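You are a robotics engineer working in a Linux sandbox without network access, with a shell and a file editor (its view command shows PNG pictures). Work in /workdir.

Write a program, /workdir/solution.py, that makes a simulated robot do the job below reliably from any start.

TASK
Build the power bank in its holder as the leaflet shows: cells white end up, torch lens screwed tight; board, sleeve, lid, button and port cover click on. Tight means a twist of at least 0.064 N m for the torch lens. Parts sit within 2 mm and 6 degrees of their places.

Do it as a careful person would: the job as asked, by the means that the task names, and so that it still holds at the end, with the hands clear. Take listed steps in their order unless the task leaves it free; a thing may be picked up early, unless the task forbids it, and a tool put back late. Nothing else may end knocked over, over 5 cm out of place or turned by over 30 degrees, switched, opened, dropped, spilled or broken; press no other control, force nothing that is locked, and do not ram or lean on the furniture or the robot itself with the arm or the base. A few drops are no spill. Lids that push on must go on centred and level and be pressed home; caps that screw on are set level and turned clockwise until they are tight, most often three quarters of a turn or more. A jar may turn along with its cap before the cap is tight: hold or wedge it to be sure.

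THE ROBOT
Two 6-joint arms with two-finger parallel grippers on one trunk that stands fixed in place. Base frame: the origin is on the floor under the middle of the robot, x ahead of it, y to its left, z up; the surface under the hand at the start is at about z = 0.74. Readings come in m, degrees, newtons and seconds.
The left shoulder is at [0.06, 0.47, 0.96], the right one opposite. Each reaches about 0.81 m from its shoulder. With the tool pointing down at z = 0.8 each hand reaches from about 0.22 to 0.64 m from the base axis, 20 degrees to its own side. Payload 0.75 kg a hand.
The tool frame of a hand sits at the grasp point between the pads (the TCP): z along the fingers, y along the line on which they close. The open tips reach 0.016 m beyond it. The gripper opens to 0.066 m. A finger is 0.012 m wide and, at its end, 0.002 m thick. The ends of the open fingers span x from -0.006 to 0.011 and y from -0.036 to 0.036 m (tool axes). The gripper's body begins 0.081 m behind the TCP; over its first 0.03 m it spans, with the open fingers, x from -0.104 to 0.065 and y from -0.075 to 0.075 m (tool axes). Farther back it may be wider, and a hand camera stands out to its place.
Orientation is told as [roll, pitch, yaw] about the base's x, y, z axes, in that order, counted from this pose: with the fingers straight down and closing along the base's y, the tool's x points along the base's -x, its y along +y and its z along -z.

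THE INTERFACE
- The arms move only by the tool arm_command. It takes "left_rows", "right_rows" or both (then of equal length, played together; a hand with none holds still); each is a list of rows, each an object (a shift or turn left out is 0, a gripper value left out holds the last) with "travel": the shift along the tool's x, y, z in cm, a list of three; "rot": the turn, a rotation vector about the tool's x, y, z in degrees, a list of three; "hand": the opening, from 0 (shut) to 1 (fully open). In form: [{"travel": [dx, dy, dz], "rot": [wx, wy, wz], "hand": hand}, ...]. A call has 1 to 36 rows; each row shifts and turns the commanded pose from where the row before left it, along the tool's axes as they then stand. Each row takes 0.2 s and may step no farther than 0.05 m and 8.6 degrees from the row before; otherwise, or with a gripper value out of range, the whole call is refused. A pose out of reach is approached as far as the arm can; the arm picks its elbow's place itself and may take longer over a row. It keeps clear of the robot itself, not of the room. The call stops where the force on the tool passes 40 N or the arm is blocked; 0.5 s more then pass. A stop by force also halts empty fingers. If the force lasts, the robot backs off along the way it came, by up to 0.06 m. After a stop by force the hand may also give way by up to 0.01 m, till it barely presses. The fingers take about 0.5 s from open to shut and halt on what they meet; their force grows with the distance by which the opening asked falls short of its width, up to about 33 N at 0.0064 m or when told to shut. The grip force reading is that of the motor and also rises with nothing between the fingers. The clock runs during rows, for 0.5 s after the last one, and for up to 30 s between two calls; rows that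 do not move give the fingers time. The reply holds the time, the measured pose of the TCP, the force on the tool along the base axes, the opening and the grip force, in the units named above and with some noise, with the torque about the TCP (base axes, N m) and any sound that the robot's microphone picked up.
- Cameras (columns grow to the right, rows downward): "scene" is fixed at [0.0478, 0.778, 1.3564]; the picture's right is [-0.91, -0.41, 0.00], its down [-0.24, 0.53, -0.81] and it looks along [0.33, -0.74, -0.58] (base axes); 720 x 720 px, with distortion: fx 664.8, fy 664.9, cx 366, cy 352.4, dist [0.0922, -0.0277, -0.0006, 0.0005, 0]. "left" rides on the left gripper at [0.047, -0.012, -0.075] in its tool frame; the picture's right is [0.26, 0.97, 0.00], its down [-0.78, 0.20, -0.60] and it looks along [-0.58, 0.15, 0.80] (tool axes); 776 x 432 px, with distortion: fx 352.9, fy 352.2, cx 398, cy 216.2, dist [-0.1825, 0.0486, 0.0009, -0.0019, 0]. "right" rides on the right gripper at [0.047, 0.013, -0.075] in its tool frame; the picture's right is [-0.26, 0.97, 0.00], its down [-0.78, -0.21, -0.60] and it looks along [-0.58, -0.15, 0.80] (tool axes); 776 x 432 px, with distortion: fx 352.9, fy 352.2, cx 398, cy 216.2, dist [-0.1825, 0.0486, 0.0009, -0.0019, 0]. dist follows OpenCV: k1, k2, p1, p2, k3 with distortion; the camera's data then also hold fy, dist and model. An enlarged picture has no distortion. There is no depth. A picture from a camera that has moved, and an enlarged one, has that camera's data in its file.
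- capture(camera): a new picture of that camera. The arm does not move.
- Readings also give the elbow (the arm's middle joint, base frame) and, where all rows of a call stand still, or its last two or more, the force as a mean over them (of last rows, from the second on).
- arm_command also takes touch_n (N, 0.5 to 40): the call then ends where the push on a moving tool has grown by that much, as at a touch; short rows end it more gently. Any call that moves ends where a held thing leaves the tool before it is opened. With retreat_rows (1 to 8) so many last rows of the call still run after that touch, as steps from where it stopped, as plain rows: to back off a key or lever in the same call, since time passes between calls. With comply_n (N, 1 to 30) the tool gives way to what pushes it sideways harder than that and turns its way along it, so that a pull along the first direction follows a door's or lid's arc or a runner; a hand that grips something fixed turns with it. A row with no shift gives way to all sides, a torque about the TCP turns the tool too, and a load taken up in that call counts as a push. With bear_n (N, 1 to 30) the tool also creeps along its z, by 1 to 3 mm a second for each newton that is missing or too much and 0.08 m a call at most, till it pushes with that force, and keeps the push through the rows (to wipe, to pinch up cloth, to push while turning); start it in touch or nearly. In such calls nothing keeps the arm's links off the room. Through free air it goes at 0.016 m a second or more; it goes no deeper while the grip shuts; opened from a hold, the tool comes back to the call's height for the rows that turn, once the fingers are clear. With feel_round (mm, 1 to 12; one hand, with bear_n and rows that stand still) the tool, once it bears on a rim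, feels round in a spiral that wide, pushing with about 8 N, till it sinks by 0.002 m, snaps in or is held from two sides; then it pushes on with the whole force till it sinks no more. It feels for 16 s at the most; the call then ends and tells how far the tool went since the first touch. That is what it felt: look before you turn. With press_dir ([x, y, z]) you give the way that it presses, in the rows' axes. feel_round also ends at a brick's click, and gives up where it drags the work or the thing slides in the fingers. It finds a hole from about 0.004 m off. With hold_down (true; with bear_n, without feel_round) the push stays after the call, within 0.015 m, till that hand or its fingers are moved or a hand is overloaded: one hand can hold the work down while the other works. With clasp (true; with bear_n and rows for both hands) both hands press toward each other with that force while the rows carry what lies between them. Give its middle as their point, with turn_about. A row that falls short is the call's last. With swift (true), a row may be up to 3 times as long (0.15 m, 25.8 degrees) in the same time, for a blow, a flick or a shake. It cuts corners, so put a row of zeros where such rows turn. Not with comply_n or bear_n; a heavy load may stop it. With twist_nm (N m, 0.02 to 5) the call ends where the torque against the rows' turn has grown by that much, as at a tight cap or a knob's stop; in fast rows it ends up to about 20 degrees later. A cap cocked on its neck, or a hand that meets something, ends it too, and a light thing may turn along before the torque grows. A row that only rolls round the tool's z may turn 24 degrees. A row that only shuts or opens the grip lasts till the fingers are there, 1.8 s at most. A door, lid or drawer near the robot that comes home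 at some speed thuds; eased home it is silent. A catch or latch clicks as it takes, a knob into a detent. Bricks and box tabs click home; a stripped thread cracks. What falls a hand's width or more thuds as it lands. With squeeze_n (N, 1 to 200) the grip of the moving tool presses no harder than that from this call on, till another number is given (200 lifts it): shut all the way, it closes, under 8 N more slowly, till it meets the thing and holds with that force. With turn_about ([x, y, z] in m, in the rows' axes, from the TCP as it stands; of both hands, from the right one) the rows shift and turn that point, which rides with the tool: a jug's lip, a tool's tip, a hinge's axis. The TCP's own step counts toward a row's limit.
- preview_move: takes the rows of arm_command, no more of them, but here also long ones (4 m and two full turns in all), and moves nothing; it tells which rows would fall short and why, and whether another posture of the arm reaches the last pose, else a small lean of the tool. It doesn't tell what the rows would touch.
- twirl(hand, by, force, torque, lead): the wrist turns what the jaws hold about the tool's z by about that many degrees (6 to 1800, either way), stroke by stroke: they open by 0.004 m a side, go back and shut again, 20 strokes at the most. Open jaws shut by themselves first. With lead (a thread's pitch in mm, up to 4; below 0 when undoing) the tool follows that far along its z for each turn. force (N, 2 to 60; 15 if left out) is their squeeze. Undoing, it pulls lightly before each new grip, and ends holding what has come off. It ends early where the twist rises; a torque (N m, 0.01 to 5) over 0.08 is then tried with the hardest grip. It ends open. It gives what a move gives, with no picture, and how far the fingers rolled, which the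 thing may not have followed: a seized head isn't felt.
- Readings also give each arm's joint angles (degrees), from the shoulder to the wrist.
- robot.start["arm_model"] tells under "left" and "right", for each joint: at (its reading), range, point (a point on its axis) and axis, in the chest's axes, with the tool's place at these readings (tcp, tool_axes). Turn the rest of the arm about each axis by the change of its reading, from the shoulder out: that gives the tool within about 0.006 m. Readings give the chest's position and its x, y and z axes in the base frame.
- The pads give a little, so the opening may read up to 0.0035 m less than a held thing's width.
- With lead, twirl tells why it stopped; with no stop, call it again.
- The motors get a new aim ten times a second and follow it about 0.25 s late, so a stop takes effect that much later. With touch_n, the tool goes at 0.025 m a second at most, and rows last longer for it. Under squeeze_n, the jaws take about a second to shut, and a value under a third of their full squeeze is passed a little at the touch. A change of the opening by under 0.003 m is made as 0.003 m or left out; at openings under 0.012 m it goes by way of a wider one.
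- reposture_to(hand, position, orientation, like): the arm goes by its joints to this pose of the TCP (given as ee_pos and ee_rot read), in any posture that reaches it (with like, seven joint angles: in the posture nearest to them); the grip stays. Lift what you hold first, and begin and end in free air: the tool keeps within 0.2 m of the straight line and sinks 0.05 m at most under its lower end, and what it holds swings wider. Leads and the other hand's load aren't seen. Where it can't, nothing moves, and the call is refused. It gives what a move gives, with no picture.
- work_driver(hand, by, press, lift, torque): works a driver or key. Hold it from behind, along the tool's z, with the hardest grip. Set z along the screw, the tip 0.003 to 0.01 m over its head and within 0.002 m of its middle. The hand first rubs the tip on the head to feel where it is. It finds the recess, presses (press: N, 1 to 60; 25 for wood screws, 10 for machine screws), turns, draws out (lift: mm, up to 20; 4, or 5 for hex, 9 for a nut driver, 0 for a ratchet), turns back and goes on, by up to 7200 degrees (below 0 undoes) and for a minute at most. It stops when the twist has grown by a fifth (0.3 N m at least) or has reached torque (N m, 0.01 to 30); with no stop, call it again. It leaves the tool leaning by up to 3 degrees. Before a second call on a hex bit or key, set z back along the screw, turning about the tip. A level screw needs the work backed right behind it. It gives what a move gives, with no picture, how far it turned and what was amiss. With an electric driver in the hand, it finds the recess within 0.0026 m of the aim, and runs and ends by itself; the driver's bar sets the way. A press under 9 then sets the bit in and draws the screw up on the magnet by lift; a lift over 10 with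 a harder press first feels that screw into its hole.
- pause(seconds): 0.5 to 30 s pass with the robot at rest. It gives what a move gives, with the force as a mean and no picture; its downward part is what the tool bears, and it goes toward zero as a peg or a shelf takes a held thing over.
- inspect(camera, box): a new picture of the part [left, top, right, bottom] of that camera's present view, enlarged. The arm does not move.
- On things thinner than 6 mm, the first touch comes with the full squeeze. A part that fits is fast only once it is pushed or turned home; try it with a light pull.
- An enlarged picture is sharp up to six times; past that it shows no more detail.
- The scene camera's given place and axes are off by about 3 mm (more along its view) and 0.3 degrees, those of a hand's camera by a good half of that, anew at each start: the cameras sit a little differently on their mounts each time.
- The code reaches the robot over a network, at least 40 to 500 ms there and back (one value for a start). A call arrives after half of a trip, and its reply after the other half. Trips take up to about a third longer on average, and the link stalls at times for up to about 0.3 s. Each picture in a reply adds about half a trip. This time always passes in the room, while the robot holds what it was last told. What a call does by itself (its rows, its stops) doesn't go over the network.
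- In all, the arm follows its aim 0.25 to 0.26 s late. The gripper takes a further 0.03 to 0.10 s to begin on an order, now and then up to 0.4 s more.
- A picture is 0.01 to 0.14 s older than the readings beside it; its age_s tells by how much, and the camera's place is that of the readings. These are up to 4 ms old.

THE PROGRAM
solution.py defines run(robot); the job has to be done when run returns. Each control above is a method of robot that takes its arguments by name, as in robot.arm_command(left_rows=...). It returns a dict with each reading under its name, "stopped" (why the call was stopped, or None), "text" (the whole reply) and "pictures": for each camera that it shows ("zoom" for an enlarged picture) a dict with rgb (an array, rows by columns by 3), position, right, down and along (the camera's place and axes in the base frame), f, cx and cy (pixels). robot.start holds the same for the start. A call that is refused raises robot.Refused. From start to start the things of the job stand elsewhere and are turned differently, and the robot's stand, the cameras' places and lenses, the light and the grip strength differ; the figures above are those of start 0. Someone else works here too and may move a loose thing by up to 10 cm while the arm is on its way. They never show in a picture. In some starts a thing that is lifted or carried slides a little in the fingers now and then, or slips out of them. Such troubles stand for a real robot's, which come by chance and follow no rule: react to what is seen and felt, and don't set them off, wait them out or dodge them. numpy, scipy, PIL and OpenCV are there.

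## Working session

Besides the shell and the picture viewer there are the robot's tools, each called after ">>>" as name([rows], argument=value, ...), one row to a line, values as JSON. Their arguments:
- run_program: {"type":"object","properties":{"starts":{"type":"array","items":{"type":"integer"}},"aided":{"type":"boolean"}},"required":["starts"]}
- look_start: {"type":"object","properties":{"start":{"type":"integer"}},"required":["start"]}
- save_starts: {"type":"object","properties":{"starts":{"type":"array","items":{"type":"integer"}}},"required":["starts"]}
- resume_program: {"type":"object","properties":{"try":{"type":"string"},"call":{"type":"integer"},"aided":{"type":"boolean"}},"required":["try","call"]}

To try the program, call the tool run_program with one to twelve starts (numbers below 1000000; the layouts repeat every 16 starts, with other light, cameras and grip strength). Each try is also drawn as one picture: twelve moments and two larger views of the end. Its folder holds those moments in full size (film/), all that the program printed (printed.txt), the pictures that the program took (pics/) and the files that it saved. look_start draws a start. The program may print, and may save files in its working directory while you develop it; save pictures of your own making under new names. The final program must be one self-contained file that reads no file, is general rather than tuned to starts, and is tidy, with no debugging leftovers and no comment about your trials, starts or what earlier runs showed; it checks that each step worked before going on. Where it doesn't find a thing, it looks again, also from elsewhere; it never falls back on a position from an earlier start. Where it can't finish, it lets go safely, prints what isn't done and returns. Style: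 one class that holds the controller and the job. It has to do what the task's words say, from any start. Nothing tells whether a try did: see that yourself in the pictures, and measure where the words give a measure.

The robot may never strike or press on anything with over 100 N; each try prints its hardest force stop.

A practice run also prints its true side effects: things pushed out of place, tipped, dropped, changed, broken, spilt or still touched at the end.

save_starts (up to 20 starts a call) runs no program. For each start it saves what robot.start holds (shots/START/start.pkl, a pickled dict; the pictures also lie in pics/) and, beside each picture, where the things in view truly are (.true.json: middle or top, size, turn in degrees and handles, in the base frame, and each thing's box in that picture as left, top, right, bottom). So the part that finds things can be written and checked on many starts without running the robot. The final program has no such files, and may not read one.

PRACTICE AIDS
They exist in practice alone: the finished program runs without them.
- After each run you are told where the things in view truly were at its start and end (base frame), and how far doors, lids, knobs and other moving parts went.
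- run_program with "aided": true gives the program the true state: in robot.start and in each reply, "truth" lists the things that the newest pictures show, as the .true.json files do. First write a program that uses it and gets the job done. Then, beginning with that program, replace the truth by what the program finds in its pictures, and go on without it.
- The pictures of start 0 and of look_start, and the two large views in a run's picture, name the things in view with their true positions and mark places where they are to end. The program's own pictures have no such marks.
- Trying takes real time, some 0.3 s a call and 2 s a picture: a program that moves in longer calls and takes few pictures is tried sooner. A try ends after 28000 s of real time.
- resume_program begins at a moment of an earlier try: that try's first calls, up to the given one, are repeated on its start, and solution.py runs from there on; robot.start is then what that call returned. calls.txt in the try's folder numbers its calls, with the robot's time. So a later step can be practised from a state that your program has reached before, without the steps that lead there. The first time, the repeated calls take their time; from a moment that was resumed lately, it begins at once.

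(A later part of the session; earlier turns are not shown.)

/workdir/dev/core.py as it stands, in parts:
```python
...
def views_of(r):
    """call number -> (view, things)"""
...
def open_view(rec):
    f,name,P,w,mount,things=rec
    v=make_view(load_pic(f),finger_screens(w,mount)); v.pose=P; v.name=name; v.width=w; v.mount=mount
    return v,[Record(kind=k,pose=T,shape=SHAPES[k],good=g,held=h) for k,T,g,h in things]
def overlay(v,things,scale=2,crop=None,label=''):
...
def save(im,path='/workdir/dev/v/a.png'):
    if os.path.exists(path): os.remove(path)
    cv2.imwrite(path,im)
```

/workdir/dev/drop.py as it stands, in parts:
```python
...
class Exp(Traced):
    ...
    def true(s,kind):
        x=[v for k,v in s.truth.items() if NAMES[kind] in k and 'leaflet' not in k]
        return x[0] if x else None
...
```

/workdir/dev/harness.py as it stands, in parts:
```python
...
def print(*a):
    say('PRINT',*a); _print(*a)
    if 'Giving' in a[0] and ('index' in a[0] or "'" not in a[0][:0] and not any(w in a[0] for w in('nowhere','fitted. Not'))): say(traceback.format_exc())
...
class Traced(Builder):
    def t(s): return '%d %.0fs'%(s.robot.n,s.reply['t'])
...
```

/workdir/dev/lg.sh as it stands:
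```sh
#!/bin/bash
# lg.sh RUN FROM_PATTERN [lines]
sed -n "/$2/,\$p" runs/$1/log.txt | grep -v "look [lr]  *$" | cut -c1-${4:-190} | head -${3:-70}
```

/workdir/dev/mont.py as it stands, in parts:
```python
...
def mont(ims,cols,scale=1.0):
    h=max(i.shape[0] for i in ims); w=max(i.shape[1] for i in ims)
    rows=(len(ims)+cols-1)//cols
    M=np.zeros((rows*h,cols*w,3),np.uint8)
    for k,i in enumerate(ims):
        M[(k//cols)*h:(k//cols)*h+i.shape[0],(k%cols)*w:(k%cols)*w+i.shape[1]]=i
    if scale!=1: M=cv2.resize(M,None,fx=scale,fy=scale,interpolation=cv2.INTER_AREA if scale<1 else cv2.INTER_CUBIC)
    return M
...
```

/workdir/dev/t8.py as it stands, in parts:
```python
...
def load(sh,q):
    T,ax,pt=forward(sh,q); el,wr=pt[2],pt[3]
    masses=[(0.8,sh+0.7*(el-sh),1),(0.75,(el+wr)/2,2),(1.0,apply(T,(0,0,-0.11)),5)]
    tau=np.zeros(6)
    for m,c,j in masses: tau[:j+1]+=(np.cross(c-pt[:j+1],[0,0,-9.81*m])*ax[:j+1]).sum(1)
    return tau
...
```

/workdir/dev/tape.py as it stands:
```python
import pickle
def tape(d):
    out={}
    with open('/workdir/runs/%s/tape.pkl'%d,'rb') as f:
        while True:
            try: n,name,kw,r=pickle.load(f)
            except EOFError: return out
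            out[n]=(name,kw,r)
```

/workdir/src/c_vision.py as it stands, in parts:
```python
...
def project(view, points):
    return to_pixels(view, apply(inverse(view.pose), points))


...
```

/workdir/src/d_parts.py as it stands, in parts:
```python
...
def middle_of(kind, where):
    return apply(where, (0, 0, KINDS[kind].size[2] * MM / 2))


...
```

```bash
cd /workdir && python3 - <<'E'
import sys; sys.path.insert(0,'/workdir/dev')
from core import *
ims=[]
for d,ns in (('runs/038_start138',(871,879,882,885,898)),):
    V=views_of(d)
    for n in ns:
        v,th=open_view(V[n]); b=[t for t in th if t.kind=='button'][0]; c=project(v,middle_of('button',b.pose)).astype(int); r=50
        ims.append(overlay(v,[],4,(c[0]-r,c[1]-r,c[0]+r,c[1]+r),str(n)))
d='runs/038_start145'; V=views_of(d)
for n in sorted(V)[-3:]:
    v,th=open_view(V[n]); b=[t for t in th if t.kind=='button'][0]; c=project(v,middle_of('button',b.pose)).astype(int); r=50
    ims.append(overlay(v,[],4,(c[0]-r,c[1]-r,c[0]+r,c[1]+r),'145 '+str(n)))
save(mont(ims,4))
E
```

```text
(no output)
```

View /workdir/dev/v/a.png

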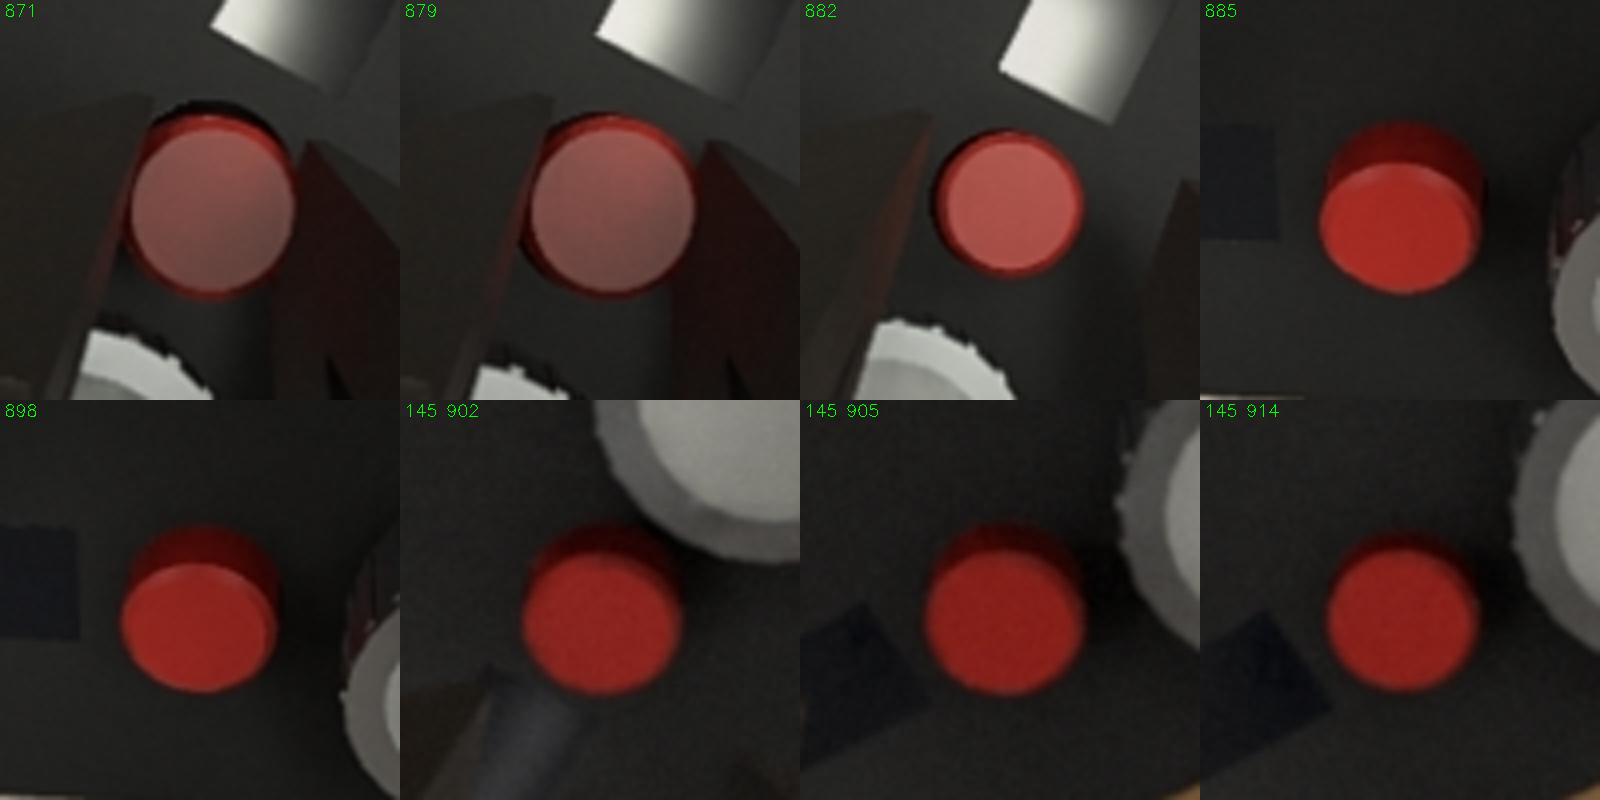

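```bash
cd /workdir && dev/lg.sh 038_start145 "PLAN button" 70 150 | tail -34 | head -30; dev/lg.sh 035_start123 "PLAN button" 90 130 | tail -62 | head -58
```

```text
883 1752s look l lid:72/0.78/3 button:21/0.95/0 hand[-0.2 -0.2 -0.1 -0.0 0.0 0.0]
    f 884 [0.4 -0.7 0.5 0.1 0.1 29.7] F [2.1 -1.7 2.2]
    f 885 [0.3 -0.4 0.2 -0.0 0.1 29.7] F [-2.0 1.3 4.8]
   push 26
    p 886 [0.2 0.1 -0.2] F [4.7 -3.4 12.2]
    p 887 [0.0 0.2 -0.3] F [1.7 -2.1 15.0]
    p 888 [0.0 0.2 -0.5] F [4.5 -3.7 20.7]
    p 889 [0.1 0.2 -0.7] F [3.4 -3.3 24.5]
    p 890 [0.7 -0.2 1.6] F [-4.9 2.6 -0.6]
892 1765s look l lid:75/0.85/2 button:21/0.90/0 hand[-0.2 -0.2 -0.1 -0.0 0.0 0.0]
    f 893 [0.3 -0.3 0.7 -0.1 0.1 29.9] F [-0.3 0.5 2.4]
   push 26
    p 894 [0.2 -0.0 -0.3] F [3.6 -3.2 9.3]
    p 895 [0.2 0.1 -0.5] F [2.6 -1.8 14.6]
    p 896 [0.2 0.3 -0.7] F [-0.7 -0.6 18.6]
    p 897 [0.3 0.4 -0.9] F [3.3 -2.4 26.3]
    p 898 [0.3 0.2 -0.2] F [-2.7 1.7 1.5]
899 1774s look l lid:71/0.80/0 button:11/1.00/1 hand[-0.2 -0.2 -0.1 -0.0 0.0 0.0]
    f 900 [-0.1 0.1 0.8 -0.1 0.3 29.8] F [-1.9 1.6 0.8]
902 1778s look l lid:86/0.88/1 button:29/1.00/1 
902 1778s REL button [-0.5 -0.2 2.2 0.4 0.1 0.0] 
905 1783s look l lid:107/0.63/1 button:30/0.97/1 
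907 1787s steer 1 [-0.5 -0.2 0.6 0.0 0.0 -0.0]
   push 26
    p 909 [-0.6 1.1 -1.1] F [1.1 -0.4 9.6]
   ! 910 ['heard: snap']
    p 910 [-0.9 1.0 -2.5] F [-1.3 0.8 14.6]
    p 911 [-0.8 0.7 -0.2] F [-5.1 3.1 -0.6]
914 1796s look l lid:113/0.65/0 button:32/1.00/1 
914 1796s SEC button True [-0.8 -0.9 2.9 1.2 0.9 0.0]
990 1711s PLAN button [503.4 336.7 740.2 0.2 -0.4 -1.2] left direct cost 2.5 lean 16 at [0.0 -0.0 7.1] cpu 0.2
993 1718s look l lid:132/0.98/0 button:42/1.00/0 
993 1718s PLAN button [503.4 336.7 740.1 0.2 -0.4 -1.2] left direct cost 2.5 lean 16 at [0.0 -0.0 7.1] cpu 0.3
996 1727s look l lid?:0/0.00/0 button:42/1.00/0 
998 1729s look l button:42/1.00/0 
1000 1731s look l button:43/0.93/0 
1002 1735s steer 2 [0.9 -0.0 1.0 -0.1 -0.1 0.1] [-0.0 -0.5 0.1 0.1 0.1 0.2]
1003 1736s attach button width 11.3 28.0
1005 1738s look l button:24/0.96/2 hand[0.9 0.1 -0.2 0.0 -0.2 0.0]
1008 1746s look l lid:67/0.99/0 button:24/0.96/1 hand[0.9 0.1 -0.2 0.0 -0.2 0.0]
1010 1748s look l lid:61/1.00/0 button:25/0.88/2 hand[0.7 0.1 -1.3 -0.1 -1.8 0.0]
    f 1011 [0.4 -1.1 2.0 -0.0 0.0 -165.0] F [-3.2 2.6 4.9]
    f 1012 [0.3 -0.6 2.1 -0.1 0.2 -165.0] F [-2.5 0.5 4.7]
   push 26
    p 1013 [-0.1 0.1 -0.3] F [1.2 -0.3 11.2]
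    p 1014 [0.1 0.4 -0.5] F [1.5 0.5 15.7]
    p 1015 [-0.2 0.5 -0.6] F [1.3 -0.3 20.7]
   ! 1016 ['heard: snap']
    p 1016 [-0.1 0.7 -0.9] F [4.3 -3.0 29.0]
   ! 1017 ['heard: pop']
    p 1017 [-0.3 0.3 -0.2] F [-1.0 -0.8 4.2]
1019 1760s look l lid:61/1.00/0 button:26/0.88/1 hand[0.7 0.1 -1.3 -0.1 -1.8 0.0]
    f 1020 [0.3 0.6 2.2 0.1 0.2 -164.8] F [-4.2 1.7 4.1]
   push 26
    p 1021 [-0.2 0.1 -0.1] F [-0.6 0.6 7.9]
    p 1022 [-0.1 0.3 -0.3] F [2.8 -1.0 16.0]
    p 1023 [-0.4 0.3 -0.4] F [-2.3 0.4 18.5]
   ! 1024 ['heard: snap']
    p 1024 [-0.7 0.7 -1.0] F [2.3 -0.1 25.8]
   ! 1025 ['heard: pop']
    p 1025 [-0.6 0.6 0.3] F [-2.8 1.4 0.1]
1027 1770s look l lid:61/1.00/0 button:26/0.88/1 hand[0.7 0.1 -1.3 -0.1 -1.8 0.0]
    f 1028 [0.4 0.6 2.2 0.1 0.2 -165.0] F [0.4 -1.2 5.3]
   push 26
    p 1029 [-0.2 0.1 -0.1] F [1.2 -1.5 10.3]
    p 1030 [-0.7 0.3 -0.4] F [0.4 -1.5 15.7]
    p 1031 [-0.9 0.4 -0.5] F [1.1 1.0 18.9]
   ! 1032 ['heard: snap']
    p 1032 [-1.3 0.6 -0.7] F [-1.8 0.8 23.6]
   ! 1033 ['heard: pop']
    p 1033 [-0.9 0.2 -0.2] F [1.6 -1.9 5.5]
    f 1034 [0.4 -0.1 2.3 0.2 0.2 -164.7] F [0.3 -0.1 -0.4]
1036 1782s look l lid:78/0.97/0 button:30/1.00/0 
1036 1782s REL button [0.2 0.0 1.3 0.4 0.2 0.0] 
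1039 1790s look l lid:133/0.62/0 button:27/1.00/0 
1043 1797s steer 3 [0.9 -1.0 1.3 -0.3 -0.2 -0.0] [0.3 -0.6 0.2 -0.2 -0.1 0.0]
   push 26
    p 1045 [0.0 0.1 -0.4] F [0.0 0.5 8.2]
   ! 1046 ['heard: snap']
    p 1046 [0.3 0.2 -1.6] F [4.5 -2.3 14.8]
    p 1047 [0.6 -0.1 -1.3] F [3.8 -2.7 5.1]
1050 1806s look l lid:94/0.98/2 button:29/0.97/1 
1050 1806s SEC button True [-0.0 -1.3 2.2 0.7 -0.7 -0.0]
PRINT The power bank is built.
left err [0.1 0.0 -0.3 -0.8 -0.9 1.0] [2.6 0.2 0.6 -0.1 0.2 0.0] [0.1 -0.0 0.1 -0.0 0.0 -0.0] [-0.0 -0.1 1.4 -0.0 -0.2 -0.2]
right err [0.2 0.5 -0.3 -1.2 -0.1 0.6] [2.5 -1.1 0.1 -0.1 -0.2 0.0] [0.0 -0.1 -0.0 -0.0 0.0 0.0] [-1.8 -2.5 1.0 0.1 -0.0 -0.1]
1052 1814s END cpu 129
```

```bash
cd /workdir && for k in button cover; do echo "== $k"; for d in runs/03[2-8]_start*; do [ -f $d/ck_button.pkl ] && python3 - $d $k <<'E'
import sys,re
d,k=sys.argv[1:]; L=open(d+'/log.txt').read(); L=L[L.find('PLAN '+k):]; e=L.find('SEC '+k); L=L[:e]
out=[]
for m in re.finditer(r"heard: ([a-z, ]*)'\]\n\s+(\S+) (\d+) (\[[^\]]*\]) F (\[[^\]]*\])",L): out.append('%s@%s%s'%(m.group(1),m.group(2),m.group(5).split()[-1][:-1]))
lean=re.findall(r'PLAN %s.*direct.*lean (\S+)'%k,L)[-1]
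print(d[5:].replace('_start',':'),'L'+lean,' '.join(out),end=' | ')
E
done; echo; done
```

```text
== button
032:100 L32 snap@f7.5 | 032:101 L0 snap@p15.2 | 032:102 L0 snap@p11.6 | 032:104 L-16 snap@p14.1 | 032:105 L48 snap@p10.2 | 032:106 L-24 snap@p14.6 | 032:107 L16 snap@f4.6 | 032:96 L0 snap@p6.4 | 032:97 L-8 snap@p13.6 | 032:98 L0 snap@p6.2 | 035:112 L0 snap@f3.4 | 035:114 L16 snap@p18.9 | 035:115 L-8 snap@p12.3 | 035:117 L16 snap@p15.4 | 035:118 L0 snap@p8.8 | 035:119 L40 snap@p9.9 | 035:120 L-16 snap@p14.3 | 035:121 L48 snap@p8.7 | 035:122 L24 snap@p11.8 | 035:123 L16 snap@p29.0 pop@p4.2 snap@p25.8 pop@p0.1 snap@p23.6 pop@p5.5 snap@p14.8 | 036:124 L0 snap@p12.5 | 036:125 L0 snap@p6.6 | 036:126 L0 snap@p15.0 | 036:127 L16 snap@p14.9 | 036:128 L0 snap@p7.8 | 036:130 L0 snap@p8.5 | 036:131 L0 snap@p11.9 | 036:132 L32 snap@p7.2 | 036:133 L0 snap@p15.4 | 036:134 L0 snap@p11.5 | 036:135 L40 snap@f0.3 | 038:136 L-16 snap@p9.8 | 038:137 L-48 snap@p16.1 | 038:138 L24 snap@p23.8 pop@p1.2 snap@f0.1 | 038:140 L0 snap@p9.4 | 038:141 L0 snap@p8.7 | 038:142 L0 snap@p5.3 | 038:143 L16 snap@p11.5 | 038:144 L0 snap@f0.7 | 038:145 L-8 snap@p14.6 | 038:146 L0 snap@p10.5 | 038:147 L-8 snap@p11.4 | 
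== cover
032:100 L40 snap@p14.6 | 032:101 L16 snap@p19.2 | 032:102 L-8 snap@p18.4 | 032:104 L0 snap@p15.6 | 032:105 L24 snap@p19.4 | 032:106 L48 snap@p13.9 | 032:107 L24 snap@p20.6 | 032:96 L-8 snap@p18.9 | 032:97 L24 snap@p21.2 | 032:98 L32 snap@p16.3 | 035:112 L8 snap@p13.1 | 035:114 L-24 snap@p11.7 | 035:115 L16 snap@p19.6 | 035:117 L16 snap@p18.5 | 035:118 L-8 snap@p21.0 | 035:119 L48 snap@p13.0 | 035:120 L0 snap@p16.9 | 035:121 L8 snap@p18.6 | 035:122 L32 snap@p13.0 | 035:123 L24 snap@p18.3 | 036:124 L-8 snap@p19.1 | 036:125 L16 snap@p16.5 snap@p26.4 snap@p16.2 snap@p22.0 pop@p4.2 snap@p26.2 | 036:126 L-8 snap@p19.0 | 036:127 L32 snap@p18.1 | 036:128 L-8 snap@p20.1 | 036:130 L32 snap@p19.6 | 036:131 L16 snap@p17.9 | 036:132 L40 snap@p12.0 | 036:133 L16 snap@p14.9 | 036:134 L-8 snap@p12.8 | 036:135 L48 snap@p20.1 | 038:136 L0 snap@p22.2 | 038:137 L8 snap@p18.0 | 038:138 L32 snap@p13.6 | 038:140 L-8 snap@p17.0 | 038:141 L0 snap@p16.3 snap@p24.2 snap@p20.0 snap@p17.1 | 038:142 L16 snap@p14.1 | 038:143 L32 snap@p17.3 | 038:144 L-8 snap@p18.4 | 038:145 L24 snap@p16.0 | 038:146 L-24 snap@p19.4 | 038:147 L16 snap@p16.7 | 
```

```bash
cd /workdir && dev/lg.sh 038_start144 "PLAN button" 70 150 | tail -22 | head -18; for r in 032_start100 032_start107 035_start112; do dev/lg.sh $r "PLAN button" 70 150 | grep -B3 -A2 "heard"; done; python3 - <<'E'
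import json,glob
f=sorted(glob.glob('/workdir/shots/1/pics/*.true.json'))[0]; d=json.load(open(f)); print(str(d)[:500])
E
python3 - <<'E'
import sys; sys.path.insert(0,'/workdir/dev')
from tape import tape
for r,a,b in (('038_start138',872,896),('036_start135',1124,1134)):
    T=tape(r)
    for n in range(a,b):
        name,kw,rep=T[n]
        if name=='arm_command': print(n,rep['t'],rep['left_ee_pos'],rep['left_width'],rep['left_ft_force'],[l for l in rep['text'].split('\n') if 'heard' in l])
E
```

```text
    p 925 [-0.4 0.4 -0.6] F [1.4 -2.3 21.5]
    p 926 [-0.4 0.4 -0.7] F [1.5 -1.1 24.5]
    p 927 [-0.3 0.5 -0.3] F [1.3 -1.1 3.2]
928 1571s look l lid:75/1.00/2 button:13/0.92/0 hand[-0.1 0.4 -1.9 -0.2 -0.4 0.0]
   ! 929 ['heard: snap']
    f 929 [-1.2 0.2 1.5 0.0 0.0 45.4] F [1.1 -1.2 0.7]
931 1574s look l lid:95/1.00/1 button:27/0.93/0 
934 1581s look l lid:122/0.68/0 button:25/1.00/0 
936 1584s steer 1 [0.2 -0.7 0.9 0.2 0.2 -0.1]
   push 26
    p 938 [-0.2 0.2 -0.1] F [0.3 -0.4 10.2]
    p 939 [-0.4 0.3 -0.3] F [0.8 -0.6 14.9]
    p 940 [-0.5 0.5 -0.4] F [0.0 1.0 18.5]
    p 941 [-0.3 0.4 -0.7] F [2.3 -1.5 28.4]
    p 942 [-0.8 1.0 0.4] F [-1.6 1.3 -0.2]
945 1595s look l lid:135/0.67/0 button:29/1.00/1 
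945 1595s REL button [0.4 -1.0 2.3 0.4 -0.3 -0.0] snapped
945 1595s SEC button True [0.4 -1.0 2.3 0.4 -0.3 -0.0]
797 1410s look l lid:64/0.94/0 button:25/0.96/1 hand[0.2 -0.5 -0.3 -0.1 0.0 -0.0]
    f 798 [-0.9 0.1 0.8 -0.2 0.3 -105.3] F [-3.3 2.5 3.6]
    f 799 [0.9 1.8 2.9 0.2 0.0 -105.3] F [-4.4 4.9 6.0]
   ! 800 ['heard: snap']
    f 800 [0.4 1.4 -0.2 -0.3 0.1 -105.1] F [1.0 0.2 7.5]
   push 26
830 1382s look l button:25/1.00/0 hand[0.4 0.1 0.1 0.0 0.1 0.0]
833 1390s look l lid:67/0.97/1 button:26/1.00/1 hand[0.4 0.1 0.1 0.0 0.1 0.0]
835 1392s look l lid:65/1.00/1 button:28/0.93/1 hand[0.3 0.2 -1.7 0.3 -1.8 -0.0]
   ! 836 ['heard: snap']
    f 836 [0.4 -0.6 1.7 -0.0 -0.0 -165.2] F [-3.6 2.7 4.6]
    f 837 [-0.0 0.2 1.7 -0.0 -0.0 -165.1] F [0.7 -1.4 0.1]
    p 805 [-0.1 0.5 -1.3] F [3.1 -2.8 21.2]
    p 806 [-0.2 0.5 -1.4] F [2.1 -1.1 26.4]
    p 807 [0.0 0.6 -0.9] F [1.1 -1.0 4.2]
   ! 808 ['heard: snap']
    f 808 [-1.4 0.3 1.4 -0.1 0.0 45.0] F [2.7 -2.1 3.4]
810 1497s look l lid:96/0.97/3 button:29/1.00/2 
{'time_s': 0.0, 'things': [{'name': 'blue contact plate', 'centre': [0.401, -0.06, 0.752], 'size': [0.106, 0.043, 0.002], 'yaw': -94.0, 'tilt': 0, 'foot_top_z': [0.751, 0.753], 'box': [114, 27, 231, 111]}, {'name': 'deep cell frame', 'centre': [0.407, 0.142, 0.752], 'size': [0.107, 0.044, 0.024], 'yaw': -98.0, 'tilt': 0, 'foot_top_z': [0.74, 0.764], 'box': [316, 70, 436, 153]}, {'name': 'round cell', 'centre': [0.557, 0.377, 0.776], 'size': [0.018, 0.018, 0.065], 'yaw': -90.0, 'tilt': 0, 'foot_t
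872 1883.7 [0.5754, 0.1197, 0.8585] 0.0112 [-1.9, 1.1, 4.5] []
873 1885.8 [0.5759, 0.1199, 0.8585] 0.0112 [1.3, -1.9, 2.4] []
874 1887.3 [0.5756, 0.12, 0.8582] 0.0112 [3.1, -2.5, 10.0] []
875 1888.9 [0.5758, 0.1201, 0.8581] 0.0112 [4.6, -3.6, 16.0] []
876 1890.4 [0.5756, 0.12, 0.8579] 0.0112 [0.7, -0.6, 18.6] []
877 1891.9 [0.5758, 0.1202, 0.8575] 0.0112 [4.1, -2.6, 23.8] ['heard: snap']
878 1893.5 [0.5756, 0.1195, 0.8584] 0.0112 [1.6, -0.7, 1.2] ['heard: pop']
880 1895.7 [0.5759, 0.1203, 0.8584] 0.0184 [-3.0, 0.5, 0.1] ['heard: snap']
881 1897.4 [0.5764, 0.1203, 0.8869] 0.0184 [-0.5, 0.1, -2.1] []
884 1905.5 [0.5797, 0.1124, 0.8938] 0.0304 [1.0, -0.7, 0.7] []
886 1908.1 [0.5804, 0.1121, 0.8756] 0.0 [-0.3, 0.9, 1.4] []
887 1910.2 [0.5803, 0.1127, 0.8698] 0.0 [-2.4, 3.2, 0.8] []
888 1912.3 [0.5776, 0.1132, 0.8698] 0.0 [-5.6, 4.0, 0.0] []
889 1914.5 [0.5793, 0.1119, 0.8721] 0.0 [-1.6, 1.3, 0.4] []
890 1916.6 [0.5803, 0.112, 0.8682] 0.0 [-3.5, 3.0, 3.4] []
891 1918.1 [0.5803, 0.1121, 0.868] 0.0 [2.0, -1.6, 7.6] []
892 1919.6 [0.5802, 0.1123, 0.8678] 0.0 [1.9, -1.4, 12.2] []
893 1921.2 [0.58, 0.1126, 0.8675] 0.0 [4.3, -2.8, 20.3] []
894 1922.7 [0.5802, 0.1128, 0.8674] 0.0 [4.0, -1.8, 25.1] []
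895 1924.3 [0.5802, 0.1121, 0.868] 0.0 [0.5, -0.4, 3.6] []
1124 2058.7 [0.575, 0.0691, 0.8527] 0.0116 [-4.1, 1.0, 5.0] []
1125 2060.6 [0.5755, 0.0686, 0.8524] 0.0116 [-6.2, 2.9, 5.0] []
1126 2061.8 [0.5753, 0.0689, 0.8521] 0.0116 [1.0, -0.8, 11.4] []
1127 2063.1 [0.5752, 0.0689, 0.8521] 0.0116 [-2.6, 2.1, 14.2] []
1128 2064.3 [0.5753, 0.069, 0.852] 0.0116 [-2.8, 2.7, 20.5] []
1129 2065.6 [0.575, 0.0692, 0.8519] 0.0116 [0.3, -0.4, 28.7] []
1130 2066.8 [0.5754, 0.0685, 0.852] 0.0116 [2.8, -2.7, 4.3] []
1132 2068.8 [0.5757, 0.0695, 0.8513] 0.0175 [2.5, -1.1, 0.3] ['heard: snap']
1133 2070.2 [0.5754, 0.0691, 0.8786] 0.0175 [4.3, -2.1, -1.4] []
```

```bash
cd /workdir; ls; ls runs | tail -15; wc -l src/*; cat mk.sh
```

```text
__pycache__
dev
mk.sh
old
pics
runs
shots
solution.py
src
start0
037_start131
037_start133
037_start135
038_start136
038_start137
038_start138
038_start139
038_start140
038_start141
038_start142
038_start143
038_start144
038_start145
038_start146
038_start147
   209 src/a_geom.py
   181 src/b_shapes.py
   286 src/c_vision.py
   204 src/d_parts.py
   173 src/e_find.py
   693 src/f_main.py
   697 src/g_job.py
  2443 total
#!/bin/bash
# usage: mk.sh dev/files...
cd /workdir; cat src/a_geom.py src/b_shapes.py src/c_vision.py src/d_parts.py $(ls src/e_*.py 2>/dev/null) src/f_main.py src/g_job.py "$@" > solution.py; python3 -m py_compile solution.py
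```

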